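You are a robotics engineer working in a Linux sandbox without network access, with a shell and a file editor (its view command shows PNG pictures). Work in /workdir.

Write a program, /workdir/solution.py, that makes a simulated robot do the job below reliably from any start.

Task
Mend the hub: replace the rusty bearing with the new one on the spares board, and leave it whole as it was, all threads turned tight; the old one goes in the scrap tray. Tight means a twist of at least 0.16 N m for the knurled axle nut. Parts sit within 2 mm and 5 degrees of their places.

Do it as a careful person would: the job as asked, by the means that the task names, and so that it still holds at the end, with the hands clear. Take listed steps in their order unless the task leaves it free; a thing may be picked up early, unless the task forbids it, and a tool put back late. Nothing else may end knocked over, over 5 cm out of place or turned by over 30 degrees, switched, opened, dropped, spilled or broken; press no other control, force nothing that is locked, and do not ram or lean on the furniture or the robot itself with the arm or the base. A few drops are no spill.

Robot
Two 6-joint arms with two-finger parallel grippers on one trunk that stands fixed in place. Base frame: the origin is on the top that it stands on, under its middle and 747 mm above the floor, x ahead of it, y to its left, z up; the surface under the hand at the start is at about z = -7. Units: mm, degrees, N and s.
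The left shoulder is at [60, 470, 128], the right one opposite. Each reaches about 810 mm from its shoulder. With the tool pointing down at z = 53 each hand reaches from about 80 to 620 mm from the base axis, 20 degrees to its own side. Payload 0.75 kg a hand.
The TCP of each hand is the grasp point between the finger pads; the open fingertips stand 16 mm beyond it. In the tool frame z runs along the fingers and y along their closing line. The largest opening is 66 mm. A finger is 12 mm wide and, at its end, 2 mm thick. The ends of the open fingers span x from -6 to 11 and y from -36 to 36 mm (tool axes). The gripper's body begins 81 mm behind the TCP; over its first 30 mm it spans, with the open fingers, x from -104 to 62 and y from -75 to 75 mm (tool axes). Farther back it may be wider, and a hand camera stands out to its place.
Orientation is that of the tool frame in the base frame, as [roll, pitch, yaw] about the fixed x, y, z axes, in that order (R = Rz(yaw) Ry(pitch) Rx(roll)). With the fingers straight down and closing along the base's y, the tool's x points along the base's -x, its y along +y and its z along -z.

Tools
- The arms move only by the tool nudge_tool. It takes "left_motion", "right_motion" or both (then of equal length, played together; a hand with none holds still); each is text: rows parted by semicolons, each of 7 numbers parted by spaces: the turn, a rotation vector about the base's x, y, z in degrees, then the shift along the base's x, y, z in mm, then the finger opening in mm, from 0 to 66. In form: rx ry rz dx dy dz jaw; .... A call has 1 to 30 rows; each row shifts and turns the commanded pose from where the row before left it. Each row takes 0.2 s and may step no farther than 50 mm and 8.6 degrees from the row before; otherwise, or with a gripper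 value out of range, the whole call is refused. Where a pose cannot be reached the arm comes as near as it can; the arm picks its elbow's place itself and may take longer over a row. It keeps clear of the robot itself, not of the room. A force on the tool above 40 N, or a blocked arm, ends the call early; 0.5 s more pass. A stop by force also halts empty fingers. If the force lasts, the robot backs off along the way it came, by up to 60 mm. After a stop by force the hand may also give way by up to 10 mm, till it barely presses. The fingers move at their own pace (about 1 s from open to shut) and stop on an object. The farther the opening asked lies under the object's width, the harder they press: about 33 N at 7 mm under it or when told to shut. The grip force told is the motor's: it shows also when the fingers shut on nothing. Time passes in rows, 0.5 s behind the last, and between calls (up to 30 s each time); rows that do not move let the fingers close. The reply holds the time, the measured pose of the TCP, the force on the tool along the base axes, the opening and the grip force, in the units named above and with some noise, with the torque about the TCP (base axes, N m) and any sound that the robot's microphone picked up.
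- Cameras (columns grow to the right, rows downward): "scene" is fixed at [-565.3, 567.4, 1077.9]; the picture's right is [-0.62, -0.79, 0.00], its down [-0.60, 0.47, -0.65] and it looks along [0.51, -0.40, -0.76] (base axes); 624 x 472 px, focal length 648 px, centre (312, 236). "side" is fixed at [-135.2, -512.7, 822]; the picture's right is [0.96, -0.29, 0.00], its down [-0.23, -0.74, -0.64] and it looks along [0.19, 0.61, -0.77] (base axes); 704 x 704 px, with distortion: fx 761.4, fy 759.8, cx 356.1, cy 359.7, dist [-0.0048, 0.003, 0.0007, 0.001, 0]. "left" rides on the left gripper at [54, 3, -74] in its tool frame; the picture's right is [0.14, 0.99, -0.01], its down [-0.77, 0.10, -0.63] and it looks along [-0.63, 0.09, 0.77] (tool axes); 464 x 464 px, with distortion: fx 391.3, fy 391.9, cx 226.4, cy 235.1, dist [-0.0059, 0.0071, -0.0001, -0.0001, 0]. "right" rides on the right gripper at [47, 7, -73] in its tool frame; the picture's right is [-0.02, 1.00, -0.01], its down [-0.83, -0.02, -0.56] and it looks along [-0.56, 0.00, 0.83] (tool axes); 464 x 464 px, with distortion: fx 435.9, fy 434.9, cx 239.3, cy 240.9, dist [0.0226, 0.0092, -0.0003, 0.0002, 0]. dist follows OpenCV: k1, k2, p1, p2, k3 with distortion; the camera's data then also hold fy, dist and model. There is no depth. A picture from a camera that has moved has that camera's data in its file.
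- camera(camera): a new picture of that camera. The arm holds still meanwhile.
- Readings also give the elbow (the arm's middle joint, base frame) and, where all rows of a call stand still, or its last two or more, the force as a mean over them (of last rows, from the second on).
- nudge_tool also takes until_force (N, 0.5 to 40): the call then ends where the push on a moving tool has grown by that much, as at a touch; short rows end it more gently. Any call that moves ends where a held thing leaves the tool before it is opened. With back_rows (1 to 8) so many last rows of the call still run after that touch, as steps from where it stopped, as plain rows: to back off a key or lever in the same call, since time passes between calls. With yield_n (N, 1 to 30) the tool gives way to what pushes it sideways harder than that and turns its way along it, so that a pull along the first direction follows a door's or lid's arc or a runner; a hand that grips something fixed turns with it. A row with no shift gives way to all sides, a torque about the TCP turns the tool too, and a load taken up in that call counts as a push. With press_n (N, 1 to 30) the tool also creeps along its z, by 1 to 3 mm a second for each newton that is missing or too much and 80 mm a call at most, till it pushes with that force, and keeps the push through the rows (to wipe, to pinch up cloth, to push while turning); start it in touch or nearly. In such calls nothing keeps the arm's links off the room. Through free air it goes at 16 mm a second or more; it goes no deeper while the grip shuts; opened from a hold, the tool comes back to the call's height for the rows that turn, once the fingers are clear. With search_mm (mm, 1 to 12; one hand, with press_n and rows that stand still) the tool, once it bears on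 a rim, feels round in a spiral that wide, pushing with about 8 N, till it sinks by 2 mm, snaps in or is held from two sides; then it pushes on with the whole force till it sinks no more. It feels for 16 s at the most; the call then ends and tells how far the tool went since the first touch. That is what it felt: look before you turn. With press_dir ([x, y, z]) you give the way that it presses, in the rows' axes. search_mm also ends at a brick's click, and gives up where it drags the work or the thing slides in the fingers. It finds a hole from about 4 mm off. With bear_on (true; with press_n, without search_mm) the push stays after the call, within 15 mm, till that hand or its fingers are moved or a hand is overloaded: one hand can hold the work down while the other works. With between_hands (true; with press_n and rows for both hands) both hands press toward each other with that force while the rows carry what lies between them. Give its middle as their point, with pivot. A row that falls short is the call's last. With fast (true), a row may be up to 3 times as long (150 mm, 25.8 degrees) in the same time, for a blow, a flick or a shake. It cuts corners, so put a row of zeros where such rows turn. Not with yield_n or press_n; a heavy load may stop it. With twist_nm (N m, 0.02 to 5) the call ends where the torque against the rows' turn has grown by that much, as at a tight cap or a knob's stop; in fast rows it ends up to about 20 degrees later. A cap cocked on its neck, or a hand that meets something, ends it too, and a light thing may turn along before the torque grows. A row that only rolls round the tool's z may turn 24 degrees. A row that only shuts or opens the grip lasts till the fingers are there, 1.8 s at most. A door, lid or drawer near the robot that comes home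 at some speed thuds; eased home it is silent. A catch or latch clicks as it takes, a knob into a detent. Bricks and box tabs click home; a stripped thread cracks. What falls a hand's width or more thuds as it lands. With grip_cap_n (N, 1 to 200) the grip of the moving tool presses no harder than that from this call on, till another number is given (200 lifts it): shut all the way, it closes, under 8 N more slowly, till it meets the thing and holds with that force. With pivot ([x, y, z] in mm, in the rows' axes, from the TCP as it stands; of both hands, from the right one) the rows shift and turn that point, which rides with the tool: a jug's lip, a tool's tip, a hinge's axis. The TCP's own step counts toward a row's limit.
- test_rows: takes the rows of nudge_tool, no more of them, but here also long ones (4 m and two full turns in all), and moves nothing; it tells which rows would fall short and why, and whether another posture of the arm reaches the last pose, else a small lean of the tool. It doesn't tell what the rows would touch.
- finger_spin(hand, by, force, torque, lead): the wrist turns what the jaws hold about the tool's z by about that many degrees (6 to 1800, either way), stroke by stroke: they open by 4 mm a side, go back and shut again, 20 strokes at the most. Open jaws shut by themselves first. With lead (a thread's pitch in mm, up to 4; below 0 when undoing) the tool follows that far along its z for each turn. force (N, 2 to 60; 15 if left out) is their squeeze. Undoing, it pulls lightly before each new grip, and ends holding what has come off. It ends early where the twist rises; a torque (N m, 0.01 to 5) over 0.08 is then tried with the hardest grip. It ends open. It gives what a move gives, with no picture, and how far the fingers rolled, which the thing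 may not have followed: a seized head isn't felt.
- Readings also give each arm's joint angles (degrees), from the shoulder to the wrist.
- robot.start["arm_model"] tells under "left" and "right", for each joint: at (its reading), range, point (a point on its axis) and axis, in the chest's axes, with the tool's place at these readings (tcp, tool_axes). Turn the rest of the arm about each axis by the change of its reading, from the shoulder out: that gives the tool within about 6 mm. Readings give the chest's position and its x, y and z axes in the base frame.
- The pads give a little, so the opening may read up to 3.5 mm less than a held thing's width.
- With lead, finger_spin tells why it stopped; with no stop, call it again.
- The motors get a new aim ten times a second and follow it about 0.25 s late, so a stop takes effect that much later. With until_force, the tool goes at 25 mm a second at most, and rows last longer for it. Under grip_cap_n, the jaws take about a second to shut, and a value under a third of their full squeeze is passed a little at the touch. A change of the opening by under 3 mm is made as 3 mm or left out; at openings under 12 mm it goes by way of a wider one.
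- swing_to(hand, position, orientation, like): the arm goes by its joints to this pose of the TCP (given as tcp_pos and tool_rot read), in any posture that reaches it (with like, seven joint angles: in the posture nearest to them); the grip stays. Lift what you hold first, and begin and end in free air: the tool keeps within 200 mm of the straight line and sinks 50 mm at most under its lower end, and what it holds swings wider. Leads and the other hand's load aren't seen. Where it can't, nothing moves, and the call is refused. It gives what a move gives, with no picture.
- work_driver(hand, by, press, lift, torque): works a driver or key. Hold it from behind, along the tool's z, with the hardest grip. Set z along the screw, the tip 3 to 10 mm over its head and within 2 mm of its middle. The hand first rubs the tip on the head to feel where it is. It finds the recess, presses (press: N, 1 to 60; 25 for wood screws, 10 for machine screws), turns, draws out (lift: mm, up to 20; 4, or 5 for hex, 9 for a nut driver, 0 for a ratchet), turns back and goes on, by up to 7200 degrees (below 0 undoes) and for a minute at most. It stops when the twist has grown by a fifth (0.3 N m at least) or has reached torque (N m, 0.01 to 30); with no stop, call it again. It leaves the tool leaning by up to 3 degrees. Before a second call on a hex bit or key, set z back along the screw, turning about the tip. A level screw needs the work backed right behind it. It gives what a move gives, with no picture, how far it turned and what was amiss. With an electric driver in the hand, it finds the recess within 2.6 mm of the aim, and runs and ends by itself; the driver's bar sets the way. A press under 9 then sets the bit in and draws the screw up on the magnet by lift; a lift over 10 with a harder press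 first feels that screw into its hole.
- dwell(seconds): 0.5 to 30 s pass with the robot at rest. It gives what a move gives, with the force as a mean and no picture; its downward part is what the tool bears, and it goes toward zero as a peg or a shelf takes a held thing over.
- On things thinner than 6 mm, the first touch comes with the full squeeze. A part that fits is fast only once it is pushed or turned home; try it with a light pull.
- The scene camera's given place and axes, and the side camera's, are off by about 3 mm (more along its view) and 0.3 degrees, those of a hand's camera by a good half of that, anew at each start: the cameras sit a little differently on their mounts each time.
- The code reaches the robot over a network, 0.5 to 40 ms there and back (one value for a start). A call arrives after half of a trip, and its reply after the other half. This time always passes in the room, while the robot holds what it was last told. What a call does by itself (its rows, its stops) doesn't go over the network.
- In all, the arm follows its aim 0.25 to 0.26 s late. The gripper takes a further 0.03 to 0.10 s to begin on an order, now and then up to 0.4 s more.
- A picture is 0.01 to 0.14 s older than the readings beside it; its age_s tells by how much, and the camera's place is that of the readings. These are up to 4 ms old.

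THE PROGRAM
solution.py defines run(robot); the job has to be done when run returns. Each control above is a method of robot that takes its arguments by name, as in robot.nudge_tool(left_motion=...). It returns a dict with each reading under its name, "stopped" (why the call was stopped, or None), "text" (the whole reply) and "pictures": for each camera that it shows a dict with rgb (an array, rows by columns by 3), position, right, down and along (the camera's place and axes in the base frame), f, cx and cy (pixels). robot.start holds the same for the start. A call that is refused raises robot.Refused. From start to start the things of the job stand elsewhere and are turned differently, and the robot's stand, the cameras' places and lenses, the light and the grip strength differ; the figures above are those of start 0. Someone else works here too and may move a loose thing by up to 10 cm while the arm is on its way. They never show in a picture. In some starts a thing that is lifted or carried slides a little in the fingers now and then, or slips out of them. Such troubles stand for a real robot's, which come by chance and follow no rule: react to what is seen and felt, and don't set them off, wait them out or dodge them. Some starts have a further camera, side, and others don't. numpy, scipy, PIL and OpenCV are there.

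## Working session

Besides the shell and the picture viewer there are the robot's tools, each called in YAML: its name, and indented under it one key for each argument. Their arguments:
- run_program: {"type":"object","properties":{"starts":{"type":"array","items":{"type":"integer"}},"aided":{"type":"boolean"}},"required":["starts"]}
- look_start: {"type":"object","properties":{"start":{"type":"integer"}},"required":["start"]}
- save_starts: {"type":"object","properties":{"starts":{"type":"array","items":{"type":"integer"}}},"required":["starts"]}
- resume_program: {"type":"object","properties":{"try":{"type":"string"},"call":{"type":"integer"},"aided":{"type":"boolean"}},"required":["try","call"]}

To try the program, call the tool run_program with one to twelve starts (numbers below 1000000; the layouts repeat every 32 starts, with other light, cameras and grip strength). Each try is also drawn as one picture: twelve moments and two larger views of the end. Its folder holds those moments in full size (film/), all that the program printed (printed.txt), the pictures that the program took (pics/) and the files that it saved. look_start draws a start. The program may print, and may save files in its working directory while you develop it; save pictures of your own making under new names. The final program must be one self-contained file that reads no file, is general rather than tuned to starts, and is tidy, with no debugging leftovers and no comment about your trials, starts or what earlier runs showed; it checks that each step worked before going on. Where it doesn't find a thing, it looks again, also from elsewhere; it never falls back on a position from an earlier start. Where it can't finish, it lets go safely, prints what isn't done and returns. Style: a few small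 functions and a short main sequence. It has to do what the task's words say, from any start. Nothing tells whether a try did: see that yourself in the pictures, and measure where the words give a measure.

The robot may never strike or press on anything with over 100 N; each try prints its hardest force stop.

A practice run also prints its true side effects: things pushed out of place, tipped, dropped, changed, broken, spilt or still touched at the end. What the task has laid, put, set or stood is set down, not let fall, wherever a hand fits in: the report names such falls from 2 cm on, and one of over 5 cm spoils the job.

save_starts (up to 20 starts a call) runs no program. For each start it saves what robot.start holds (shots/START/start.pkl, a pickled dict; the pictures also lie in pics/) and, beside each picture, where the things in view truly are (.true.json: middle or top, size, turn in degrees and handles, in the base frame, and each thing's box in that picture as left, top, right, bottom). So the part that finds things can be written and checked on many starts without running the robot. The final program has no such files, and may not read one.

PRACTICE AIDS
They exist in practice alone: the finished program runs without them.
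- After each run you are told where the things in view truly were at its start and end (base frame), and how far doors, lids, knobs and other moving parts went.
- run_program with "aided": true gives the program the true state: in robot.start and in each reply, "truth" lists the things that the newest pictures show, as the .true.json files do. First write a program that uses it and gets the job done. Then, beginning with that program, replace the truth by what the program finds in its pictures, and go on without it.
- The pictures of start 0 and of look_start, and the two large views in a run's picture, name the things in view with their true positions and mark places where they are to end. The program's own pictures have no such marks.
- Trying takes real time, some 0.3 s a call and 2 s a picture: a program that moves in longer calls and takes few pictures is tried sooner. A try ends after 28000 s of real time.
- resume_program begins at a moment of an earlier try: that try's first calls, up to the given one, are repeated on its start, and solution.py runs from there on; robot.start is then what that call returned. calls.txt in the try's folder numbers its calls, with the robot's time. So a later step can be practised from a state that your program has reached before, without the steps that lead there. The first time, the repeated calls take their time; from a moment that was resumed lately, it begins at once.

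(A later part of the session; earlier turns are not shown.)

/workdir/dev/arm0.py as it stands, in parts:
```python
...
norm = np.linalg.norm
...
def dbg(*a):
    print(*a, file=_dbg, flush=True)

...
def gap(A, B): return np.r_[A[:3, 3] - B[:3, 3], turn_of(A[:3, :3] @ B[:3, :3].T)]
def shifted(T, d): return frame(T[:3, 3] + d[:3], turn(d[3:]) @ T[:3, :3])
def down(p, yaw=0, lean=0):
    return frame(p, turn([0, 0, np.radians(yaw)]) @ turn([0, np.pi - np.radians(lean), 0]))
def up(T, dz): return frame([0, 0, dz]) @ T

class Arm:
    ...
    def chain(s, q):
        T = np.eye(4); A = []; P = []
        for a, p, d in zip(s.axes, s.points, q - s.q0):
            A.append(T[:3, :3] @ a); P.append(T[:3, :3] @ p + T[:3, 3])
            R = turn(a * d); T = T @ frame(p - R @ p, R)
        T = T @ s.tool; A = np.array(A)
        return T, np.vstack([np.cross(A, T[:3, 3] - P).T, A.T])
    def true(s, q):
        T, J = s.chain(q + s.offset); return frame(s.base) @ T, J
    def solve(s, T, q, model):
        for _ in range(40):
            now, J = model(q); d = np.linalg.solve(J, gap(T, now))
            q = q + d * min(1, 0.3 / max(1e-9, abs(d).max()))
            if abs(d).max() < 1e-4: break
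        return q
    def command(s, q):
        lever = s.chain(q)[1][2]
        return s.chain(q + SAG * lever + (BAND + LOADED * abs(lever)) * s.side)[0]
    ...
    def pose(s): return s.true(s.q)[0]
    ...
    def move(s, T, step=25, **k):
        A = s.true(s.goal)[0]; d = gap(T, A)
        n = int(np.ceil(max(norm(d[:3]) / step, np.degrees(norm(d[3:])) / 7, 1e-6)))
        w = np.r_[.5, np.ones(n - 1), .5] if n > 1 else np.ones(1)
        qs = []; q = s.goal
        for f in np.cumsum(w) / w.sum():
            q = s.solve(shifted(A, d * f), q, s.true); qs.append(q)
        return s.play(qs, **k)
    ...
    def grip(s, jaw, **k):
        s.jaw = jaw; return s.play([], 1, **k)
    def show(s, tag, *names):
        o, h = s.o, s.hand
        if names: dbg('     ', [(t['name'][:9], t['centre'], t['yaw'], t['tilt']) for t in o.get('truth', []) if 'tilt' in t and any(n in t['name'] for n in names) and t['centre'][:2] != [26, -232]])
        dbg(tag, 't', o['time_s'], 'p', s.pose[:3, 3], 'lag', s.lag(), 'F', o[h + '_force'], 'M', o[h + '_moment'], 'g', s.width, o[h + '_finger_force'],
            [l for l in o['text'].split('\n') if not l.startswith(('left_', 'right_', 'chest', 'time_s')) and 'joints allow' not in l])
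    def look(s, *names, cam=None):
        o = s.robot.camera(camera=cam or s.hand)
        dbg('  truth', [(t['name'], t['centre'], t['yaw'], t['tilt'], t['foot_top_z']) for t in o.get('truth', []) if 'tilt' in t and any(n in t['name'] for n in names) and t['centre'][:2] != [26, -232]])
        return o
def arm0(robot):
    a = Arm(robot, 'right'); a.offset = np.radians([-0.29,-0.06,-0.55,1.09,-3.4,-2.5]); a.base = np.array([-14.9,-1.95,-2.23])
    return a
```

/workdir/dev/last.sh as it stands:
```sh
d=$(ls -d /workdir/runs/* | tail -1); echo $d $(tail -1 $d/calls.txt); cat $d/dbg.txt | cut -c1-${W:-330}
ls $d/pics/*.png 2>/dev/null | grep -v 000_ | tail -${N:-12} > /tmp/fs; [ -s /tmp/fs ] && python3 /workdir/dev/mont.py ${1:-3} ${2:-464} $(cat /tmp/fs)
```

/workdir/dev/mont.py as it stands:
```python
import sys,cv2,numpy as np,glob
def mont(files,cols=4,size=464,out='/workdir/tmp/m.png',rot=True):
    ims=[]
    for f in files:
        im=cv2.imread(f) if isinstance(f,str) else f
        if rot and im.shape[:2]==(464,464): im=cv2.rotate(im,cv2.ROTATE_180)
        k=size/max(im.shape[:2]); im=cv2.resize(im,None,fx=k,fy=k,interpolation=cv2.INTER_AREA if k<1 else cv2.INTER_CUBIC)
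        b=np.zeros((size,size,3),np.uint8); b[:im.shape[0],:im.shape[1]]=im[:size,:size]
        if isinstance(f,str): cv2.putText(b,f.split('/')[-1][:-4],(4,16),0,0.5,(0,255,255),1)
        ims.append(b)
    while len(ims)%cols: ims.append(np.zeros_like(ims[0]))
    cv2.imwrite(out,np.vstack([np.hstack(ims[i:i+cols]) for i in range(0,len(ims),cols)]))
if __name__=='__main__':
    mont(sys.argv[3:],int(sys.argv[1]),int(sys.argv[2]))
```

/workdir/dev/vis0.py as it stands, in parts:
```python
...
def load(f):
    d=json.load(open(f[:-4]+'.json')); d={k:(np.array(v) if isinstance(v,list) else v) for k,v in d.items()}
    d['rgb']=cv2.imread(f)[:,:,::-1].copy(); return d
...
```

View /workdir/tmp/m.png

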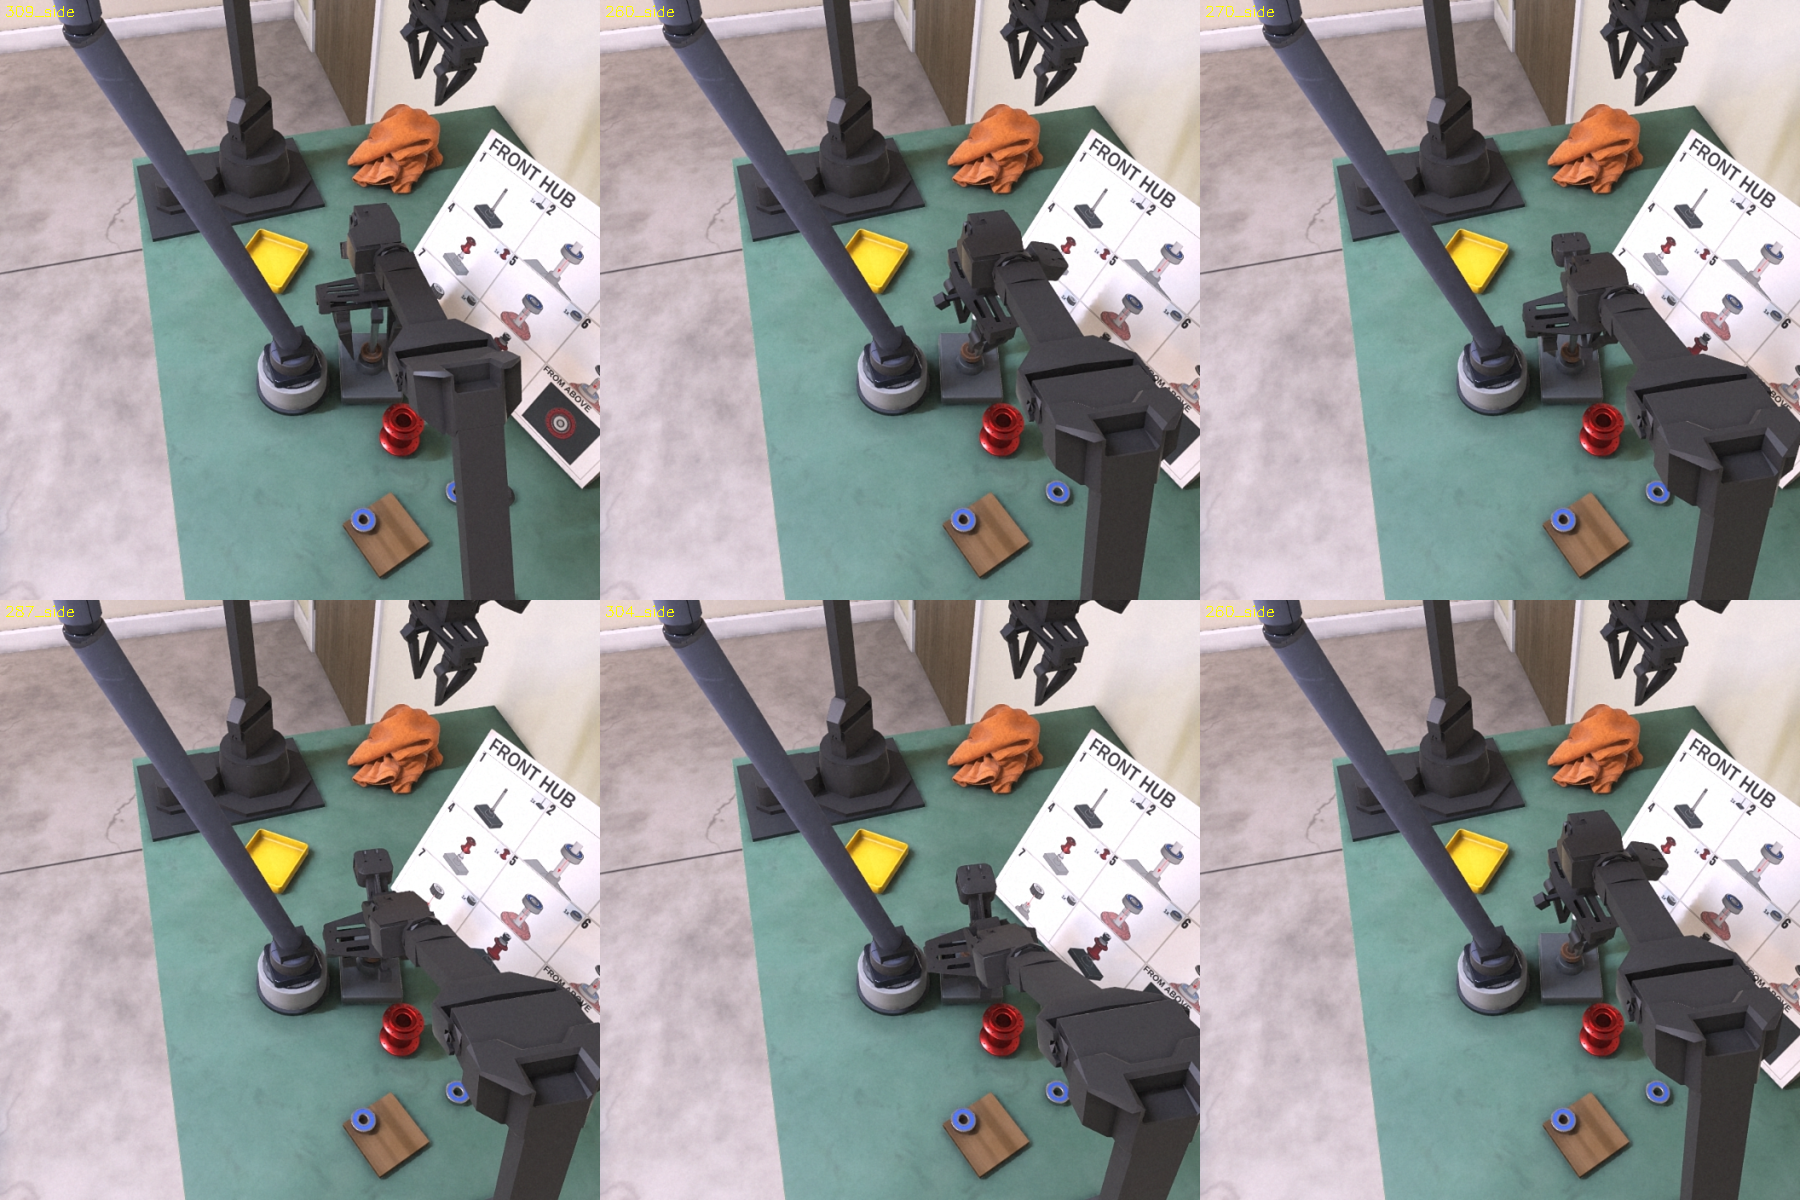

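```bash
cd /workdir; ls runs/012_start0 runs/013_start0; tail -22 runs/012_start0/solution.py 2>/dev/null; cut -c1-260 runs/012_start0/dbg.txt | tail -22; echo; tail -15 runs/013_start0/solution.py; cut -c1-260 runs/013_start0/dbg.txt | head -50
```

```text
runs/012_start0:
calls.txt
dbg.txt
film
film.png
pics
printed.txt
solution.py

runs/013_start0:
calls.txt
dbg.txt
film
film.png
pics
printed.txt
solution.py
            [l for l in o['text'].split('\n') if not l.startswith(('left_', 'right_', 'chest', 'time_s')) and 'joints allow' not in l])
    def look(s, *names, cam=None):
        o = s.robot.camera(camera=cam or s.hand)
        dbg('  truth', [(t['name'], t['centre'], t['yaw'], t['tilt'], t['foot_top_z']) for t in o.get('truth', []) if 'tilt' in t and any(n in t['name'] for n in names)])
        return o
def arm0(robot):
    a = Arm(robot, 'right'); a.offset = np.radians([-0.29,-0.06,-0.55,1.09,-3.4,-2.5]); a.base = np.array([-14.9,-1.95,-2.23])
    return a
def run(robot):
    a = arm0(robot); a.jaw = 22; N = ('nut', 'stand', 'cap', 'bearing', 'shell', 'spacer'); Z = -7.3; S = .989; H = (117, -12)
    a.move(up(a.pose, -5), 3); a.show('down', 'nut'); a.grip(45); a.show('open', 'nut'); a.move(up(a.pose, 40)); a.look('nut')
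    def take(name, z, w, spot):
        a.move(down([*a.pose[:2, 3], 200])); a.jaw = w + 16
        a.reach(down([*H, 185])); a.look(name)
        a.reach(down([*H, Z + z * S + 16]), step=8); a.grip(w - 8); a.show('grip', name)
        a.move(down([*H, 150 + 25 + 16]), 6); a.show('lifted', name, 'stand'); a.look(name)
    def put(name, spot, z):
        a.move(down([*spot, a.pose[2, 3]])); a.reach(down([*spot, Z + z + 30]), tol=1.5); a.move(down([*spot, Z + z + 15]), 3); a.show('put', name)
        a.grip(a.width + 15); a.move(up(a.pose, 40)); a.look(name)
    take('cap', 128.5, 20, None); put('cap', (215, -250), 4.5)
    take('bearing', 119, 32, None); put('bearing', (160, -230), 5)
    a.move(down([*a.pose[:2, 3], 200])); a.reach(down([*H, 185])); a.look(*N)
grip t 133.9 p [117.16 -12.2  135.81] lag [ 0.16 -0.2   0.02  0.12  0.22 -0.25] F [1.9, 12.2, -0.4] M [0.2, -0.12, -0.02] g 18.9 32.7 []
      [('axle stan', [117.0, -12.0, 66.0], -107.0, 0), ('dust cap', [118.0, -13.0, 178.0], -33.0, 0)]
lifted t 136.8 p [117.16 -12.76 191.95] lag [ 0.16 -0.76  0.95  0.12  0.25 -0.36] F [-0.3, -1.5, -5.2] M [0.29, 0.0, -0.01] g 18.9 33.3 []
  truth [('dust cap', [118.0, -13.0, 178.0], -33.0, 0, [172.0, 184.0])]
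  reach [ 215.  -250.    27.2] [4.6, 1.6, 1.6, 1.2] [ 0.78  0.45  0.76 -0.14  0.06  0.07]
      [('dust cap', [217.0, -249.0, -1.0], -33.0, 0)]
put t 147.1 p [ 216.48 -249.14   14.04] lag [ 1.48  0.86  1.84  0.12 -0.18  0.01] F [1.9, 0.2, 10.3] M [-0.18, 0.3, -0.05] g 18.9 32.3 []
  truth [('dust cap', [217.0, -249.0, -1.0], -33.0, 0, [-7.0, 5.0])]
  reach [117. -12. 185.] [2.3, 0.6] [ 0.04 -0.    0.59 -0.09  0.04 -0.08]
  truth [('bearing', [26.0, -232.0, 6.0], -92.0, 0, [1.0, 11.0]), ('bearing', [117.0, -12.0, 110.0], -107.0, 0, [105.0, 115.0])]
  reach [117.   -12.   126.39] [0.8, 1.5, 2.6, 0.8, 0.3] [-0.18  0.18 -0.15 -0.1  -0.08  0.02]
      [('bearing', [26.0, -232.0, 6.0], -92.0, 0), ('bearing', [117.0, -12.0, 110.0], -107.0, 0)]
grip t 163.6 p [117.13 -12.12 125.94] lag [ 0.13 -0.12 -0.45 -0.1  -0.08  0.01] F [0.9, 6.1, 0.6] M [0.15, -0.15, 0.0] g 30.1 26.0 []
      [('axle stan', [117.0, -12.0, 66.0], -107.0, 0), ('bearing', [26.0, -232.0, 6.0], -92.0, 0), ('bearing', [117.0, -12.0, 173.0], -107.0, 0)]
lifted t 166.8 p [116.84 -11.15 188.55] lag [-0.16  0.85 -2.45 -0.28  0.13  0.24] F [-0.1, 2.6, -8.5] M [0.23, -0.13, 0.0] g 30.1 26.0 []
  truth [('bearing', [26.0, -232.0, 6.0], -92.0, 0, [1.0, 11.0]), ('bearing', [117.0, -12.0, 173.0], -107.0, 0, [168.0, 178.0])]
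  reach [ 160.  -230.    27.7] [3.5, 2.1, 2.0, 3.1, 1.0] [0.59 0.68 0.46 0.41 0.12 0.12]
      [('bearing', [26.0, -232.0, 6.0], -92.0, 0), ('bearing', [160.0, -230.0, -2.0], -106.0, 0)]
put t 177.6 p [ 160.35 -230.35   13.77] lag [ 0.35 -0.35  1.07  0.09  0.19  0.08] F [-1.0, -1.0, 12.5] M [-0.35, 0.01, 0.04] g 30.1 25.8 []
  truth [('bearing', [26.0, -232.0, 6.0], -92.0, 0, [1.0, 11.0]), ('bearing', [160.0, -230.0, -3.0], -106.0, 0, [-7.0, 2.0])]
  reach [117. -12. 185.] [1.7, 0.6, 1.3, 0.9, 0.9, 1.1] [-0.28  0.71 -0.66  0.1  -0.05 -0.19]
  truth [('axle stand', [117.0, -12.0, 66.0], -107.0, 0, [-7.0, 139.0]), ('bearing', [26.0, -232.0, 6.0], -92.0, 0, [1.0, 11.0]), ('spacer tube', [117.0, -12.0, 78.0], -100.0, 0, [50.0, 105.0]), ('hub shell', [117.0, -12.0, 78.0], -127.0, 0, [46.0, 109.0]), ('

    def look(s, *names, cam=None):
        o = s.robot.camera(camera=cam or s.hand)
        dbg('  truth', [(t['name'], t['centre'], t['yaw'], t['tilt'], t['foot_top_z']) for t in o.get('truth', []) if 'tilt' in t and any(n in t['name'] for n in names)])
        return o
def arm0(robot):
    a = Arm(robot, 'right'); a.offset = np.radians([-0.29,-0.06,-0.55,1.09,-3.4,-2.5]); a.base = np.array([-14.9,-1.95,-2.23])
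    return a
def run(robot):
    a = arm0(robot); N = ('stand', 'bearing', 'shell', 'spacer'); Z = -7.3; S = .989; H = (117, -12)
    for tip in (121, 119.5):
        a.jaw = 48; a.reach(down([*H, 150])); a.move(down([*H, Z + tip * S + 16]), step=6); a.show('at'); a.grip(26); a.look(); a.show('grip', *N)
        for i in range(4):
            a.move(up(a.true(a.goal)[0], 3), 2); a.show('lift', *N)
        a.look(); a.look(cam='side')
        a.move(down([*H, Z + tip * S + 16]), step=3); a.show('back', *N); a.grip(48)
  reach [117. -12. 150.] [4.7, 5.8, 1.4, 2.1, 2.5, 1.8] [ 0.64 -0.55  1.21  0.02  0.32 -0.2 ]
at t 164.3 p [117.91 -12.74 129.63] lag [ 0.91 -0.74  1.26  0.22  0.3  -0.17] F [-0.3, 1.6, 5.2] M [-0.25, -0.08, 0.03] g 47.7 0.1 []
  truth []
      [('axle stan', [117.0, -12.0, 66.0], -107.0, 0), ('bearing', [26.0, -232.0, 6.0], -92.0, 0), ('hub shell', [117.0, -12.0, 78.0], -102.0, 0), ('bearing', [117.0, -12.0, 110.0], -102.0, 0)]
grip t 166.0 p [117.02 -12.22 127.94] lag [ 0.02 -0.22 -0.43  0.23  0.52 -0.58] F [-0.1, -0.6, 1.6] M [0.15, 0.11, -0.04] g 30.1 19.1 []
      [('axle stan', [117.0, -12.0, 66.0], -107.0, 0), ('bearing', [26.0, -232.0, 6.0], -92.0, 0), ('hub shell', [117.0, -12.0, 81.0], -102.0, 0), ('bearing', [117.0, -12.0, 113.0], -102.0, 0)]
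lift t 167.3 p [116.9  -12.05 130.89] lag [-0.1  -0.05 -0.48  0.03  0.53 -0.46] F [-1.7, -5.4, -7.2] M [0.33, 0.1, -0.02] g 30.1 19.2 []
      [('axle stan', [117.0, -12.0, 66.0], -107.0, 0), ('bearing', [26.0, -232.0, 6.0], -92.0, 0), ('hub shell', [117.0, -12.0, 82.0], -102.0, 0), ('bearing', [117.0, -12.0, 115.0], -102.0, 0)]
lift t 168.7 p [116.89 -11.97 132.67] lag [-0.11  0.03 -1.7  -0.07  0.54 -0.45] F [-1.2, -1.8, -7.8] M [0.26, 0.0, -0.02] g 30.1 19.1 []
      [('axle stan', [117.0, -12.0, 66.0], -107.0, 0), ('bearing', [26.0, -232.0, 6.0], -92.0, 0), ('hub shell', [117.0, -13.0, 85.0], -102.0, 0), ('bearing', [117.0, -12.0, 118.0], -102.0, 0)]
lift t 170.0 p [116.88 -12.2  135.15] lag [-0.12 -0.2  -2.22 -0.17  0.54 -0.45] F [-1.6, -0.6, -8.3] M [0.25, -0.02, -0.04] g 30.1 19.5 []
      [('axle stan', [117.0, -12.0, 66.0], -107.0, 0), ('bearing', [26.0, -232.0, 6.0], -92.0, 0), ('hub shell', [117.0, -13.0, 87.0], -102.0, 0), ('bearing', [117.0, -12.0, 120.0], -102.0, 0)]
lift t 171.3 p [116.98 -12.12 137.63] lag [-0.02 -0.12 -2.74 -0.27  0.55 -0.43] F [-0.5, -0.7, -8.3] M [0.19, -0.03, -0.06] g 30.1 19.3 []
  truth []
  truth []
      [('axle stan', [117.0, -12.0, 66.0], -107.0, 0), ('bearing', [26.0, -232.0, 6.0], -92.0, 0), ('hub shell', [117.0, -12.0, 78.0], -102.0, 0), ('bearing', [117.0, -12.0, 110.0], -102.0, 0), ('rusty bea', [117.0, -12.0, 45.0], -105.0, 0)]
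back t 173.3 p [116.91 -12.12 127.81] lag [-0.09 -0.12 -0.56  0.13  0.52 -0.47] F [-1.2, -3.0, 2.9] M [0.03, 0.05, 0.01] g 30.1 19.1 []
  reach [117. -12. 150.] [3.1, 1.7, 1.5, 2.0, 1.0, 1.7] [ 1.24 -0.15  1.35  0.22  0.1  -0.  ]
at t 182.6 p [118.32 -11.73 129.07] lag [ 1.32  0.27  2.19  0.42  0.18 -0.08] F [-0.3, 1.1, 4.6] M [-0.29, -0.1, -0.01] g 48.0 0.1 []
  truth []
      [('axle stan', [117.0, -12.0, 66.0], -107.0, 0), ('bearing', [26.0, -232.0, 6.0], -92.0, 0), ('hub shell', [117.0, -12.0, 78.0], -102.0, 0), ('bearing', [117.0, -12.0, 110.0], -102.0, 0), ('rusty bea', [117.0, -12.0, 45.0], -105.0, 0)]
grip t 184.2 p [118.22 -11.63 128.27] lag [ 1.22  0.37  1.39  0.42  0.18 -0.08] F [0.6, 5.7, 7.0] M [-0.35, -0.05, 0.0] g 30.1 18.9 []
      [('axle stan', [117.0, -12.0, 66.0], -107.0, 0), ('bearing', [26.0, -232.0, 6.0], -92.0, 0), ('hub shell', [117.0, -12.0, 81.0], -101.0, 0), ('bearing', [117.0, -12.0, 114.0], -101.0, 0), ('rusty bea', [117.0, -12.0, 45.0], -105.0, 0)]
lift t 185.6 p [118.42 -12.36 131.51] lag [ 1.42 -0.36  1.62  0.12  0.29 -0.06] F [-1.3, -7.2, -6.0] M [0.26, -0.14, -0.01] g 30.1 19.0 []
      [('axle stan', [117.0, -12.0, 66.0], -107.0, 0), ('bearing', [26.0, -232.0, 6.0], -92.0, 0), ('hub shell', [117.0, -12.0, 83.0], -101.0, 0), ('bearing', [117.0, -12.0, 116.0], -101.0, 0), ('rusty bea', [117.0, -12.0, 45.0], -105.0, 0)]
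lift t 186.9 p [118.1  -12.08 133.49] lag [ 1.1  -0.08  0.6   0.02  0.3  -0.06] F [0.1, -3.7, -6.5] M [0.23, 0.05, -0.03] g 30.1 18.9 []
      [('axle stan', [117.0, -12.0, 66.0], -107.0, 0), ('bearing', [26.0, -232.0, 6.0], -92.0, 0), ('hub shell', [117.0, -13.0, 84.0], -101.0, 0), ('bearing', [117.0, -12.0, 117.0], -101.0, 0), ('rusty bea', [117.0, -12.0, 45.0], -105.0, 0)]
lift t 188.2 p [117.99 -12.09 134.49] lag [ 0.99 -0.09 -1.4   0.02  0.3  -0.05] F [0.5, -1.0, -7.9] M [0.3, 0.03, 0.01] g 30.1 19.7 []
      [('axle stan', [117.0, -12.0, 66.0], -107.0, 0), ('bearing', [26.0, -232.0, 6.0], -92.0, 0), ('hub shell', [117.0, -13.0, 87.0], -101.0, 0), ('bearing', [117.0, -12.0, 120.0], -101.0, 0), ('rusty bea', [117.0, -12.0, 45.0], -105.0, 0)]
lift t 189.6 p [118.39 -12.12 137.37] lag [ 1.39 -0.12 -1.52 -0.08  0.3  -0.04] F [-0.1, 0.6, -8.1] M [0.3, 0.0, -0.03] g 30.1 19.7 []
  truth []
  truth []
      [('axle stan', [117.0, -12.0, 66.0], -107.0, 0), ('bearing', [26.0, -232.0, 6.0], -92.0, 0), ('hub shell', [117.0, -12.0, 78.0], -101.0, 0), ('bearing', [117.0, -12.0, 110.0], -101.0, 0), ('rusty bea', [117.0, -12.0, 45.0], -105.0, 0)]
back t 191.4 p [118.54 -12.32 128.15] lag [ 1.54 -0.32  1.27  0.32  0.28 -0.08] F [0.5, 4.0, 6.0] M [-0.3, 0.06, -0.03] g 30.1 19.3 []
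```

```bash
cd /workdir; cat > dev/e16.py <<'EOF'
LOG = []
_read = Arm.read
def read(s, o):
    _read(s, o)
    if hasattr(s, 'aim'):
        W = np.r_[o[s.hand + '_force'], np.array(o[s.hand + '_moment']) * 1000]
        LOG.append((s.solve(s.aim, s.q, s.chain), s.q, s.chain(s.q)[1].T @ W / 1000, s.goal, s.chain(s.q)[1][2]))
    return o
Arm.read = read
def steer(a, T, gain=.6, step=25, zgain=0):
    G = a.true(a.goal)[0]; e = gap(a.pose, G) * [gain, gain, zgain, gain, gain, gain]
    a.goal = a.solve(shifted(G, e), a.goal, a.true); a.aim = a.command(a.goal)
    a.move(T, step); return gap(a.pose, T)[:3]
def settle(a, T, tol=.5, step=25):
    a.move(T, step); e = gap(a.pose, T)[:3]; E = [e]
    for i in range(6):
        if norm(e[:2]) < tol and abs(e[2]) < 1.5: break
        g = 1 if norm(e) > 3 else .6
        e = steer(a, T, g, zgain=g); E.append(e)
    dbg('  settle', *np.round(E, 1))
def tb(a, n): return [(t['centre'], t['yaw'], t['tilt']) for t in a.o.get('truth', []) if n in t['name'] and 'tilt' in t and t['centre'][:2] != [26, -232] and 'rusty' not in t['name']]
def run(robot):
    a = arm0(robot); Z = -7.3; S = .989; H = np.array([117, -12.])
    a.move(up(a.pose, 200 - a.pose[2, 3]), 12)
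    def pick(name, xy, hold, w):
        a.jaw = w + 18; a.move(down([*xy, 200])); settle(a, down([*xy, Z + hold + 16 + 30]), 1); o = a.look(name); a.o = dict(a.o, truth=o['truth'])
        xy = tb(a, name)[0][0][:2]
        settle(a, down([*xy, Z + hold + 16]), .6, 6); a.grip(w - 10); a.show('grip', name); a.move(down([*xy, Z + 148 + 30 + hold + 16]))
    def insert(name, hold, seat):
        P = lambda z, d=(0, 0): down([*(H + d), Z + 148 * S + hold + 16 + z])
        a.move(P(30)); a.look(name)
        for d in ((0, 0), (0, 0), (.8, 0), (-.8, 0), (0, .8), (0, -.8), (1, 1), (-1, 1), (-1, -1), (1, -1)):
            settle(a, P(5, d), .7, 6); L = []
            for z in np.arange(3, -8, -1.5):
                e = steer(a, P(z, d)); L.append(e.round(1))
                if e[2] + z < -3 or e[2] > 3.5: break
            ok = e[2] + z < -2.2; dbg('IN ' if ok else 'no ', d, *L, tb(a, name))
            if ok: break
        if not ok: return
        for z in np.linspace(z, (seat - 148) * S, 5)[1:]:
            e = steer(a, P(z), step=4); dbg('  slide', round(z, 1), e, a.o['right_force'], tb(a, name), tb(a, 'stand'))
        return P((seat - 148) * S)
    def press(T, name, zs):
        for z in zs:
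            steer(a, up(T, -z), .3, 2); a.show('press %g' % z, name, 'stand')
        steer(a, T, .3, 3)
    def leave(name):
        a.grip(a.width + 14); a.move(down([*H, 190]), 10); a.look(name, 'stand')
    try:
        pick('spacer', (199, -109), 44, 16); T = insert('spacer', 44, 58); leave('spacer')
        pick('shell', (116, -134), 58, 39); T = insert('shell', 58, 54); press(T, 'shell', (2, 4)); leave('shell')
        pick('bearing', (160, -230), 5.5, 31); T = insert('bearing', 5.5, 114); press(T, 'bearing', (2, 4, 7, 10, 13, 16)); leave('bearing')
        pick('cap', (217, -249), 4.5, 20); T = insert('cap', 4.5, 124); leave('cap')
        pick('nut', (209, -192), 2, 26); settle(a, down([*H, Z + 148 * S + 2 + 16 + 30])); a.look('nut')
    finally: pickle.dump(LOG, open('L.pkl', 'wb'))
EOF
cat dev/arm0.py dev/e16.py > solution.py
```

```text
(no output)
```

resume_program:
  try: "014_start0"
  call: 213
  aided: true

```text
start 0: the program ran to its end; ended at 467 s after 159 calls; force stops 0; side effects: hub nut is still touched; picture: runs/019_start0/film.png
truly, at the start (base frame, mm): axle stand middle [124.0, -10.0, 66.0], turned -114.0 degrees; bearing middle [26.0, -232.0, 6.0], turned -92.0 degrees; hub shell middle [124.0, -10.0, 78.0], turned -114.0 degrees; bearing middle [124.0, -10.0, 110.0], turned -114.0 degrees; dust cap middle [124.0, -10.0, 122.0], turned -114.0 degrees; knurled axle nut middle [124.0, -10.0, 138.0], turned 176.0 degrees; scrap tray top [31.0, 247.0, -4.0], turned 138.0 degrees; hub leaflet middle [358.0, -44.0, 125.0], turned -74.0 degrees; orange t-shirt middle [358.0, 458.0, 25.0], its own corners (two of the hem, then the upper outer ends) [[348.0, 544.0, -6.0], [362.0, 466.0, -6.0], [257.0, 415.0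, -6.0], [435.0, 511.0, -6.0]], the middle of its top edge [325.0, 370.0, -5.0], 21% lying open; scrap tray middle [31.0, 247.0, 3.0], turned -42.0 degrees; spares board middle [49.0, -253.0, -3.0], turned -74.0 degrees
truly, at the end (base frame, mm): axle stand middle [117.0, -12.0, 66.0], turned -107.0 degrees; bearing middle [26.0, -232.0, 6.0], turned -92.0 degrees; hub shell middle [117.0, -12.0, 78.0], turned -127.0 degrees; bearing middle [117.0, -12.0, 110.0], turned -103.0 degrees; dust cap middle [117.0, -12.0, 122.0], turned -33.0 degrees; knurled axle nut middle [118.0, -12.0, 175.0], turned -23.0 degrees; rusty bearing middle [117.0, -12.0, 45.0], turned -105.0 degrees; scrap tray top [31.0, 247.0, -4.0], turned 138.0 degrees; hub leaflet middle [358.0, -44.0, 125.0], turned -74.0 degrees; spares board middle [49.0, -253.0, -3.0], turned -74.0 degrees; scrap tray middle [31.0, 247.0, 3.0], turned -42.0 degrees; orange t-shirt middle [358.0, 458.0, 25.0], its own corners (two of the hem, then the upper outer ends) [[348.0, 544.0, -6.0], [362.0, 466.0, -6.0], [257.0, 415.0, -6.0], [435.0, 511.0, -6.0]], the middle of its top edge [325.0, 370.0, -5.0], 21% lying open
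```

```bash
cd /workdir; N=14 W=250 bash dev/last.sh 5 360
```

```text
/workdir/runs/019_start0 372 466.5 s camera
  settle [-1.8 -1.9 -7.9] [-0.4  2.1 -0.2] [0.8 1.3 2.4] [ 0.3 -0.7  2.1] [ 0.9 -1.2 -1.8] [ 0.2 -0.6 -2.4] [-0.8  0.8  0. ]
  truth [('spacer tube', [199.0, -109.0, 20.0], -104.0, 0, [-7.0, 48.0])]
  settle [-1.4 -0.9 -0.3] [-1.3  0.2 -1.2] [-0.2  0.4 -0.6]
      [('spacer tu', [199.0, -109.0, 20.0], -104.0, 1)]
grip t 282.0 p [ 199.11 -108.83   52.28] lag [ 0.11  0.17 -0.42  0.09 -0.   -0.39] F [-3.5, -9.6, -0.2] M [0.31, 0.01, -0.04] g 15.7 32.0 []
  truth [('spacer tube', [116.0, -12.0, 197.0], -103.0, 1, [170.0, 225.0])]
  settle [-1.   0.8 -0.7] [-1.   0.7 -0.4] [-0.5  0.2 -0.5]
IN  (0, 0) [ 1.  -0.8  0.5] [ 1.1 -0.6  0.2] [-1.1  0.6  0.4] [-0.7  0.4  1.7] [-0.4 -0.   0.5] [-0.3 -0.1  0.8] [([117.0, -12.0, 164.0], -103.0, 0)]
  slide -25.6 [ 0.23 -0.3   2.48] [1.0, 9.2, 4.6] [([117.0, -12.0, 145.0], -104.0, 1)] [([117.0, -12.0, 66.0], -107.0, 0)]
  slide -46.8 [-0.01  0.23  0.18] [-0.7, 1.8, 5.4] [([117.0, -12.0, 121.0], -104.0, 1)] [([117.0, -12.0, 66.0], -107.0, 0)]
  slide -67.9 [-0.03 -0.55  0.04] [-2.2, -0.1, 3.4] [([117.0, -12.0, 100.0], -105.0, 1)] [([117.0, -12.0, 66.0], -107.0, 0)]
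  slide -89.0 [-0.07 -0.19  1.04] [0.4, 1.7, 5.0] [([117.0, -12.0, 80.0], -104.0, 0)] [([117.0, -12.0, 66.0], -107.0, 0)]
  truth [('axle stand', [117.0, -12.0, 66.0], -107.0, 0, [-7.0, 139.0]), ('spacer tube', [117.0, -12.0, 78.0], -105.0, 0, [50.0, 105.0])]
  settle [ 3.  -1.7  1.9] [-1.6  0.3 -1.9] [-1.9  0.8 -2.2] [ 1.6 -1.1  1.7] [ 1.7 -0.6  2. ] [-1.2  0.  -0.3] [-1.1  0.1 -0.6]
  truth [('hub shell', [116.0, -134.0, 24.0], -127.0, 0, [-7.0, 56.0])]
  settle [-0.9  0.9  0.4] [ 0.4  0.1 -1. ]
      [('hub shell', [116.0, -134.0, 24.0], -127.0, 0)]
grip t 321.9 p [ 116.76 -134.05   66.51] lag [ 0.76 -0.05 -0.19  0.12  0.14 -0.03] F [0.2, 1.1, 5.1] M [-0.08, 0.13, -0.06] g 38.1 31.1 []
  truth [('hub shell', [118.0, -11.0, 200.0], -127.0, 0, [169.0, 232.0])]
  settle [ 0.1  2.1 -2. ] [ 0.6 -0.1 -1. ]
IN  (0, 0) [ 0.4 -0.1 -0.7] [0.  0.3 0. ] [-1.4 -0.1  0.7] [-0.3  0.7  0.6] [ 0.8 -0.4 -1.1] [([118.0, -13.0, 167.0], -127.0, 0)]
  slide -25.5 [ 0.97  0.08 -1.01] [4.1, 20.2, 2.9] [([118.0, -12.0, 145.0], -127.0, 0)] [([117.0, -12.0, 66.0], -107.0, 0)]
  slide -48.0 [-0.29 -0.38 -1.6 ] [2.9, 13.6, 2.8] [([117.0, -12.0, 121.0], -127.0, 1)] [([117.0, -12.0, 66.0], -107.0, 0)]
  slide -70.5 [-0.73 -0.37 -0.99] [-1.3, 0.3, 2.5] [([116.0, -13.0, 99.0], -127.0, 0)] [([117.0, -12.0, 66.0], -107.0, 0)]
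  slide -93.0 [ 0.12 -0.25 -0.24] [-0.5, 1.8, 6.4] [([117.0, -12.0, 78.0], -127.0, 0)] [([117.0, -12.0, 66.0], -107.0, 0)]
      [('axle stan', [117.0, -12.0, 66.0], -107.0, 0), ('hub shell', [117.0, -12.0, 78.0], -127.0, 0)]
press 2 t 343.9 p [117.21 -12.35 119.81] lag [ 0.21 -0.35  1.7   0.22  0.18  0.09] F [0.8, 7.6, 12.9] M [-0.55, 0.29, -0.04] g 38.1 31.5 []
      [('axle stan', [117.0, -12.0, 66.0], -107.0, 0), ('hub shell', [117.0, -12.0, 78.0], -127.0, 0)]
press 4 t 345.2 p [117.31 -12.34 119.88] lag [ 0.31 -0.34  3.77  0.51  0.08 -0.01] F [1.8, 5.7, 15.2] M [-0.61, 0.28, -0.04] g 38.1 31.6 []
  truth [('axle stand', [117.0, -12.0, 66.0], -107.0, 0, [-7.0, 139.0]), ('hub shell', [117.0, -12.0, 78.0], -128.0, 0, [46.0, 109.0])]
  settle [ 1.5 -1.3  2.1] [-0.3 -1.3 -1.1] [-0.   0.3 -1.3]
  truth [('bearing', [160.0, -230.0, -3.0], -106.0, 0, [-7.0, 2.0]), ('rusty bearing', [117.0, -12.0, 45.0], -105.0, 0, [40.0, 50.0])]
  settle [-0.5  1.2  0.4] [-0.3  1.1  0. ] [ 0.  -1.7 -0.6] [-0.9 -1.1 -0.8] [-0.3 -0.6 -1. ] [ 0.4  1.4 -0. ] [-0.1  1.4  0.6]
      [('bearing', [160.0, -228.0, -2.0], -105.0, 0), ('rusty bea', [117.0, -12.0, 45.0], -105.0, 0)]
grip t 365.5 p [ 160.99 -227.85   15.29] lag [ 0.99  2.15  1.09  0.49 -0.1   0.08] F [3.5, 8.8, 0.5] M [0.0, -0.1, 0.06] g 30.1 29.4 []
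  truth [('bearing', [117.0, -11.0, 174.0], -105.0, 0, [168.0, 179.0]), ('rusty bearing', [117.0, -12.0, 45.0], -105.0, 0, [40.0, 50.0])]
  settle [-0.1  1.3 -0.5] [-0.1  1.5 -0.8] [ 0.9  0.5 -0.4] [ 0.4 -0.5  0.7]
IN  (0, 0) [-0.1 -0.1  1.7] [-0.1 -0.2 -0.4] [-0.2 -0.2  1.1] [-0.   0.4  1.8] [0.4 0.4 1.7] [0.4 0.3 2.9] [ 0.5 -0.3  2.5] [([117.0, -12.0, 140.0], -105.0, 0)]
  slide -12.9 [ 0.42 -0.03  1.23] [0.7, 2.1, 4.7] [([117.0, -12.0, 132.0], -105.0, 0)] [([117.0, -12.0, 66.0], -107.0, 0)]
  slide -19.8 [ 0.42 -0.07  1.2 ] [1.3, 1.9, 4.6] [([117.0, -12.0, 125.0], -105.0, 0)] [([117.0, -12.0, 66.0], -107.0, 0)]
  slide -26.7 [ 0.51 -0.09 -0.73] [0.8, 4.6, 3.8] [([117.0, -12.0, 116.0], -105.0, 1)] [([117.0, -12.0, 66.0], -107.0, 0)]
  slide -33.6 [0.63 0.26 1.94] [1.8, 7.6, 12.3] [([117.0, -12.0, 112.0], -104.0, 1)] [([117.0, -12.0, 66.0], -107.0, 0)]
      [('axle stan', [117.0, -12.0, 66.0], -107.0, 0), ('bearing', [117.0, -12.0, 111.0], -104.0, 0), ('rusty bea', [117.0, -12.0, 45.0], -105.0, 0)]
press 2 t 388.9 p [117.53 -11.74 128.51] lag [ 0.53  0.26  3.56  0.2  -0.19  0.02] F [2.3, 7.8, 12.0] M [-0.24, -0.1, 0.02] g 30.1 29.9 []
      [('axle stan', [117.0, -12.0, 66.0], -107.0, 0), ('bearing', [117.0, -12.0, 111.0], -104.0, 0), ('rusty bea', [117.0, -12.0, 45.0], -105.0, 0)]
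press 4 t 390.2 p [117.54 -11.83 128.43] lag [ 0.54  0.17  5.49  0.3  -0.2   0.12] F [1.3, 7.5, 14.3] M [-0.3, -0.09, 0.02] g 30.1 29.4 []
      [('axle stan', [117.0, -12.0, 66.0], -107.0, 0), ('bearing', [117.0, -12.0, 110.0], -104.0, 0), ('rusty bea', [117.0, -12.0, 45.0], -105.0, 0)]
press 7 t 391.5 p [117.66 -11.82 127.18] lag [ 0.66  0.18  7.24  0.51 -0.12  0.11] F [1.7, 5.5, 15.6] M [-0.33, -0.09, -0.03] g 30.1 28.9 []
      [('axle stan', [117.0, -12.0, 66.0], -107.0, 0), ('bearing', [117.0, -12.0, 110.0], -104.0, 0), ('rusty bea', [117.0, -12.0, 45.0], -105.0, 0)]
press 10 t 392.9 p [117.67 -11.91 127.11] lag [ 0.67  0.09 10.16  0.61 -0.12  0.11] F [0.7, 1.7, 18.0] M [-0.27, 0.06, -0.03] g 30.1 29.6 []
      [('axle stan', [117.0, -12.0, 66.0], -107.0, 0), ('bearing', [117.0, -12.0, 110.0], -104.0, 0), ('rusty bea', [117.0, -12.0, 45.0], -105.0, 0)]
press 13 t 394.2 p [117.7  -11.91 127.04] lag [ 0.7   0.09 13.09  0.71  0.08 -0.09] F [1.1, -0.1, 19.9] M [-0.27, 0.2, -0.01] g 30.1 29.9 []
      [('axle stan', [117.0, -12.0, 66.0], -107.0, 0), ('bearing', [117.0, -12.0, 110.0], -104.0, 0), ('rusty bea', [117.0, -12.0, 45.0], -105.0, 0)]
press 16 t 395.5 p [117.7  -11.7  126.61] lag [ 0.7   0.3  15.66  1.   -0.   -0.6 ] F [-0.7, -8.0, 18.3] M [0.38, 0.12, -0.06] g 29.8 28.7 []
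  truth [('axle stand', [117.0, -12.0, 66.0], -107.0, 0, [-7.0, 139.0]), ('bearing', [117.0, -12.0, 110.0], -103.0, 0, [105.0, 115.0]), ('rusty bearing', [117.0, -12.0, 45.0], -105.0, 0, [40.0, 50.0])]
  settle [-2.7 -1.8  2.5] [-1.   0.2 -1. ]
  truth [('dust cap', [217.0, -249.0, -1.0], -33.0, 0, [-7.0, 5.0])]
  settle [ 0.4  1.8 -0. ] [-0.7  0.4 -1.7] [-0.  -1.5 -0.5] [-0.7 -0.5  0.4] [0.7 1.4 0.7] [ 0.6 -0.7  0.7] [-0.7 -0.1  0.5]
      [('dust cap', [217.0, -249.0, -1.0], -33.0, 0)]
grip t 416.3 p [ 216.22 -249.34   12.52] lag [-0.78 -0.34 -0.68 -0.17  0.21  0.12] F [-5.9, -8.2, 1.0] M [0.14, -0.09, -0.01] g 18.9 29.3 []
  truth [('dust cap', [117.0, -12.0, 176.0], -33.0, 0, [169.0, 182.0])]
  settle [-0.5  1.6 -1.6] [-0.3  1.6 -0.6] [ 0.5 -0.2  0.3]
IN  (0, 0) [ 0.4 -0.7 -0.3] [-0.2 -0.4  0.7] [-0.3 -0.3  1. ] [-0.9 -0.   0. ] [-0.3  0.6  0.1] [ 0.2  0.  -0.2] [([117.0, -12.0, 142.0], -33.0, 0)]
  slide -9.3 [ 0.08  0.26 -0.35] [-0.1, 1.7, 4.4] [([117.0, -12.0, 137.0], -33.0, 0)] [([117.0, -12.0, 66.0], -107.0, 0)]
  slide -14.1 [-0.11 -0.19 -0.64] [0.0, 3.3, 4.1] [([117.0, -12.0, 132.0], -33.0, 0)] [([117.0, -12.0, 66.0], -107.0, 0)]
  slide -18.9 [ 0.06 -0.25 -0.07] [-0.5, 2.5, 5.4] [([117.0, -12.0, 127.0], -33.0, 0)] [([117.0, -12.0, 66.0], -107.0, 0)]
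  slide -23.7 [ 0.45  0.1  -1.38] [1.4, 8.8, 9.6] [([117.0, -12.0, 122.0], -33.0, 0)] [([117.0, -12.0, 66.0], -107.0, 0)]
  truth [('axle stand', [117.0, -12.0, 66.0], -107.0, 0, [-7.0, 139.0]), ('dust cap', [117.0, -12.0, 122.0], -33.0, 0, [115.0, 128.0])]
  settle [ 2.7 -1.8  2. ] [-1.7  1.2 -0.9] [-2.2 -0.8 -1.8] [ 0.  -1.1 -1.9] [0.9 0.8 0.3] [1.3 1.5 2.3] [-0.9 -2.3 -1.4]
  truth [('knurled axle nut', [209.0, -192.0, -2.0], -22.0, 0, [-7.0, 4.0])]
  settle [-1.3 -0.4 -0.5] [-0.9  0.  -1. ] [-0.9 -0.1 -1. ] [-0.5 -1.1 -1.4] [ 1.3 -0.1  1.5] [1.1 0.3 2. ] [-0.   1.2 -0. ]
      [('knurled a', [209.0, -191.0, -2.0], -23.0, 0)]
grip t 459.4 p [ 208.76 -191.12   10.44] lag [-0.24  0.88 -0.26 -0.17  0.41  0.14] F [-4.2, -8.1, 2.0] M [0.26, -0.13, -0.01] g 25.0 31.4 []
  settle [ 0.3  0.8 -2.5] [ 0.3  1.2 -0.5] [ 0.   0.2 -0.8]
  truth [('knurled axle nut', [118.0, -12.0, 175.0], -23.0, 0, [169.0, 181.0])]
```

```bash
cd /workdir; cat > tmp/b1.py <<'EOF'
import pickle,numpy as np
np.set_printoptions(precision=2,suppress=True,linewidth=200)
L=pickle.load(open('runs/019_start0/L.pkl','rb'))
qc,q,tau,goal,lev=[np.array([l[i] for l in L]) for i in range(5)]
d=np.degrees(qc-q)
for j in range(6):
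    A=np.c_[tau[:,j],lev[:,j]/300,np.ones(len(q))]
    x=np.linalg.lstsq(A,d[:,j],rcond=1e-3)[0]; print(j,x,'res',(A@x-d[:,j]).std().round(3),'sd',d[:,j].std().round(3),'tau pct',np.percentile(tau[:,j],[2,10,30,50,70,90,98]))
for i in list(range(0,14))+list(range(62,76))+list(range(90,100)): print(i,'q',np.degrees(q[i,:4]-q[i-1,:4]),'d',d[i,:5],'tau',tau[i,:5],lev[i,1:3].round())
EOF
python3 tmp/b1.py
```

```text
0 [-0.24  0.    0.01] res 0.169 sd 0.181 tau pct [-0.51 -0.33 -0.14  0.01  0.17  0.36  0.58]
1 [-0.24  1.01  0.47] res 0.507 sd 0.703 tau pct [-6.87 -2.08 -1.14 -0.37  0.48  1.5   2.43]
2 [-0.1   0.19  0.04] res 0.362 sd 0.443 tau pct [-5.29 -4.74 -2.97 -1.43  0.17  2.93  4.31]
3 [ -0.31 -38.43  -0.39] res 0.147 sd 0.198 tau pct [-0.34 -0.18 -0.07  0.    0.09  0.21  0.3 ]
4 [  0.   -11.32   0.34] res 0.403 sd 0.405 tau pct [-3.86 -3.46 -1.37 -0.29  0.21  1.43  2.66]
5 [-1.36  0.    0.03] res 0.223 sd 0.229 tau pct [-0.08 -0.06 -0.03 -0.01  0.02  0.05  0.07]
0 q [ 0.16  0.72 -2.02 -0.09] d [-0.08 -0.89 -1.76 -0.18  0.45] tau [0.26 1.47 3.86 0.18 2.24] [-452. -282.]
1 q [-14.02 -15.2   21.94  -0.02] d [-0.36 -1.72 -1.22  0.24  0.59] tau [ 0.5  -0.21 -4.09  0.08 -2.6 ] [-378. -282.]
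2 q [-0.1   5.94 14.95  0.1 ] d [-0.26 -1.   -0.21  0.15 -0.13] tau [ 0.17 -1.76 -1.47  0.21  0.1 ] [-377. -251.]
3 q [ 0.   -0.77 -0.51  0.1 ] d [-0.26 -1.59 -0.66  0.02  0.19] tau [ 0.38  2.48  1.2   0.3  -0.61] [-381. -259.]
4 q [-0.08 -0.44  0.08 -0.3 ] d [-0.18 -1.15 -0.43  0.24  0.41] tau [ 0.35  0.55 -2.45  0.22 -2.13] [-381. -261.]
5 q [-0.26 -0.04  0.12  0.46] d [ 0.08 -0.31 -0.38 -0.12  0.08] tau [ 0.09 -0.85 -0.61 -0.11 -0.19] [-379. -259.]
6 q [ 0.1   0.56  0.02 -0.42] d [ 0.1  -0.31 -0.46  0.11 -0.  ] tau [-0.21 -0.6   0.46  0.06  0.5 ] [-378. -256.]
7 q [ 0.12  0.1  -0.01  0.02] d [ 0.05 -1.04 -0.54  0.19 -0.01] tau [-0.33  0.21 -0.13 -0.28 -0.07] [-379. -256.]
8 q [ 0.14 -0.39  0.04  0.14] d [-0.09 -1.38 -0.65  0.14  0.23] tau [-0.11  1.36 -1.43 -0.21 -1.48] [-380. -258.]
9 q [ 0.02  2.47  2.86 -0.08] d [-0.11  0.07 -0.13  0.23 -0.18] tau [-0.19 -1.6  -1.07 -0.08  0.23] [-378. -244.]
10 q [ 0.03  0.15 -0.02  0.07] d [-0.23 -0.08 -0.65  0.17  0.18] tau [ 0.25 -0.38  1.55 -0.01  1.41] [-379. -245.]
11 q [-0.21  0.01 -0.15  0.15] d [-0.12 -0.1  -0.92  0.02  0.45] tau [ 0.1   1.12  3.61 -0.05  1.7 ] [-379. -245.]
12 q [ 0.    0.01 -0.05 -0.11] d [-0.12 -0.11 -0.87  0.13  0.34] tau [-0.26  0.57  3.35  0.06  1.75] [-379. -245.]
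13 q [  0.16  -7.77 -24.72   0.01] d [-0.28 -1.31 -0.62  0.09  0.18] tau [-0.22  2.2   1.59 -0.1  -0.33] [-381. -286.]
62 q [-0.02  0.01  0.03  0.2 ] d [ 0.18 -0.44 -0.37 -0.27  0.2 ] tau [-0.14  0.58  0.77 -0.21  0.4 ] [-253. -219.]
63 q [ 0.27  4.2   2.24 -0.18] d [-0.09  0.09  0.14 -0.07  0.11] tau [-0.02 -1.3  -1.28  0.11  0.15] [-253. -197.]
64 q [-0.07  0.12 -0.06  0.06] d [-0.1  -0.03  0.06 -0.22  0.35] tau [ 0.24 -1.27 -1.24  0.16 -0.12] [-253. -196.]
65 q [-0.34  0.1   0.06  0.02] d [ 0.21 -0.13 -0.03 -0.37  0.  ] tau [ 0.17 -0.7  -0.02 -0.04  0.19] [-250. -193.]
66 q [ 0.27  0.04 -0.   -0.08] d [ 0.09 -0.32 -0.17 -0.3  -0.16] tau [-0.38  0.27  0.27 -0.06  0.27] [-251. -193.]
67 q [ 0.16  0.    0.04 -0.41] d [-0.07 -0.54 -0.35  0.11 -0.05] tau [-0.18  0.92  1.99  0.09  1.02] [-251. -194.]
68 q [ 0.06  0.06 -0.33 -0.06] d [-0.22 -0.82 -0.23  0.35  0.  ] tau [ 0.15  1.45  1.74 -0.07  0.35] [-253. -196.]
69 q [-0.06 -0.15  0.02  0.3 ] d [-0.29 -0.99  0.18  0.2  -0.05] tau [ 0.17  0.71 -1.38 -0.11 -1.49] [-253. -196.]
70 q [-0.25 -0.1  -0.01  0.2 ] d [-0.04 -0.89  0.18 -0.    0.21] tau [ 0.23 -1.23 -4.05 -0.04 -1.92] [-254. -198.]
71 q [  0.08 -16.08 -21.55   0.17] d [-0.12 -0.96 -0.72 -0.25  0.64] tau [ 0.34  1.5   1.01  0.17 -0.74] [-256. -285.]
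72 q [ 16.36  38.59 -47.39  -0.11] d [ 0.32 -0.33 -0.43 -0.12  0.15] tau [-0.31  1.48  4.46 -0.09  2.77] [-453. -286.]
73 q [ 0.14  0.06  4.83 -0.08] d [ 0.17 -0.3   0.33 -0.04 -0.15] tau [-0.57 -1.52 -1.48 -0.2  -0.2 ] [-453. -286.]
74 q [-0.03  0.05 -0.02  0.08] d [ 0.2  -1.05  0.35 -0.23 -0.06] tau [-0.46 -0.23 -1.84 -0.11 -1.49] [-453. -286.]
75 q [ 0.08 -0.23  0.28 -0.5 ] d [ 0.13 -1.69  0.07  0.1   0.14] tau [-0.46 -0.07 -4.66 -0.13 -3.75] [-452. -286.]
90 q [-0.06 -0.08  0.37  0.12] d [ 0.17  0.49  0.6   0.2  -0.77] tau [-0.39 -6.74 -5.55 -0.36 -0.63] [-452. -282.]
91 q [-0.01 -0.09  0.15  0.01] d [ 0.21  0.7   0.84  0.19 -1.12] tau [-0.22 -7.85 -5.27 -0.13  0.13] [-451. -283.]
92 q [-0.1  -0.05  0.09  0.22] d [ 0.3   0.87  1.13 -0.02 -1.52] tau [-0.51 -8.69 -5.35 -0.12  0.51] [-451. -283.]
93 q [ 0.02 -0.15  0.32 -0.04] d [ 0.28  1.16  1.18 -0.12 -1.55] tau [-0.32 -8.6  -3.48  0.03  1.43] [-452. -284.]
94 q [ 0.12  0.13 -1.92 -0.21] d [ 0.16 -1.25  0.05 -0.05 -0.9 ] tau [-0.57  3.16  3.77 -0.16  1.16] [-451. -283.]
95 q [ 0.17  0.02 -0.51  0.29] d [-0.01 -1.27  0.56 -0.34 -1.52] tau [ 0.19  1.7   3.03 -0.02  1.28] [-451. -283.]
96 q [  0.09   0.1  -10.49  -0.02] d [-0.1  -2.33  0.58 -0.32 -1.41] tau [-0.16  2.42  1.15 -0.17 -0.6 ] [-452. -283.]
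97 q [-27.99 -36.62  44.08  -0.61] d [-1.15 -1.01  0.7   0.26 -1.14] tau [ 0.16 -0.26 -3.43  0.24 -2.28] [-265. -282.]
98 q [-0.69 11.4  20.79  0.21] d [-0.46  0.27  0.39  0.09 -1.65] tau [-0.01 -0.9  -0.63  0.05  0.31] [-263. -219.]
99 q [-0.26  0.63  0.09  0.4 ] d [-0.2  -0.35  0.3  -0.1  -0.44] tau [ 0.28 -0.71 -0.23 -0.02  0.52] [-266. -218.]
```

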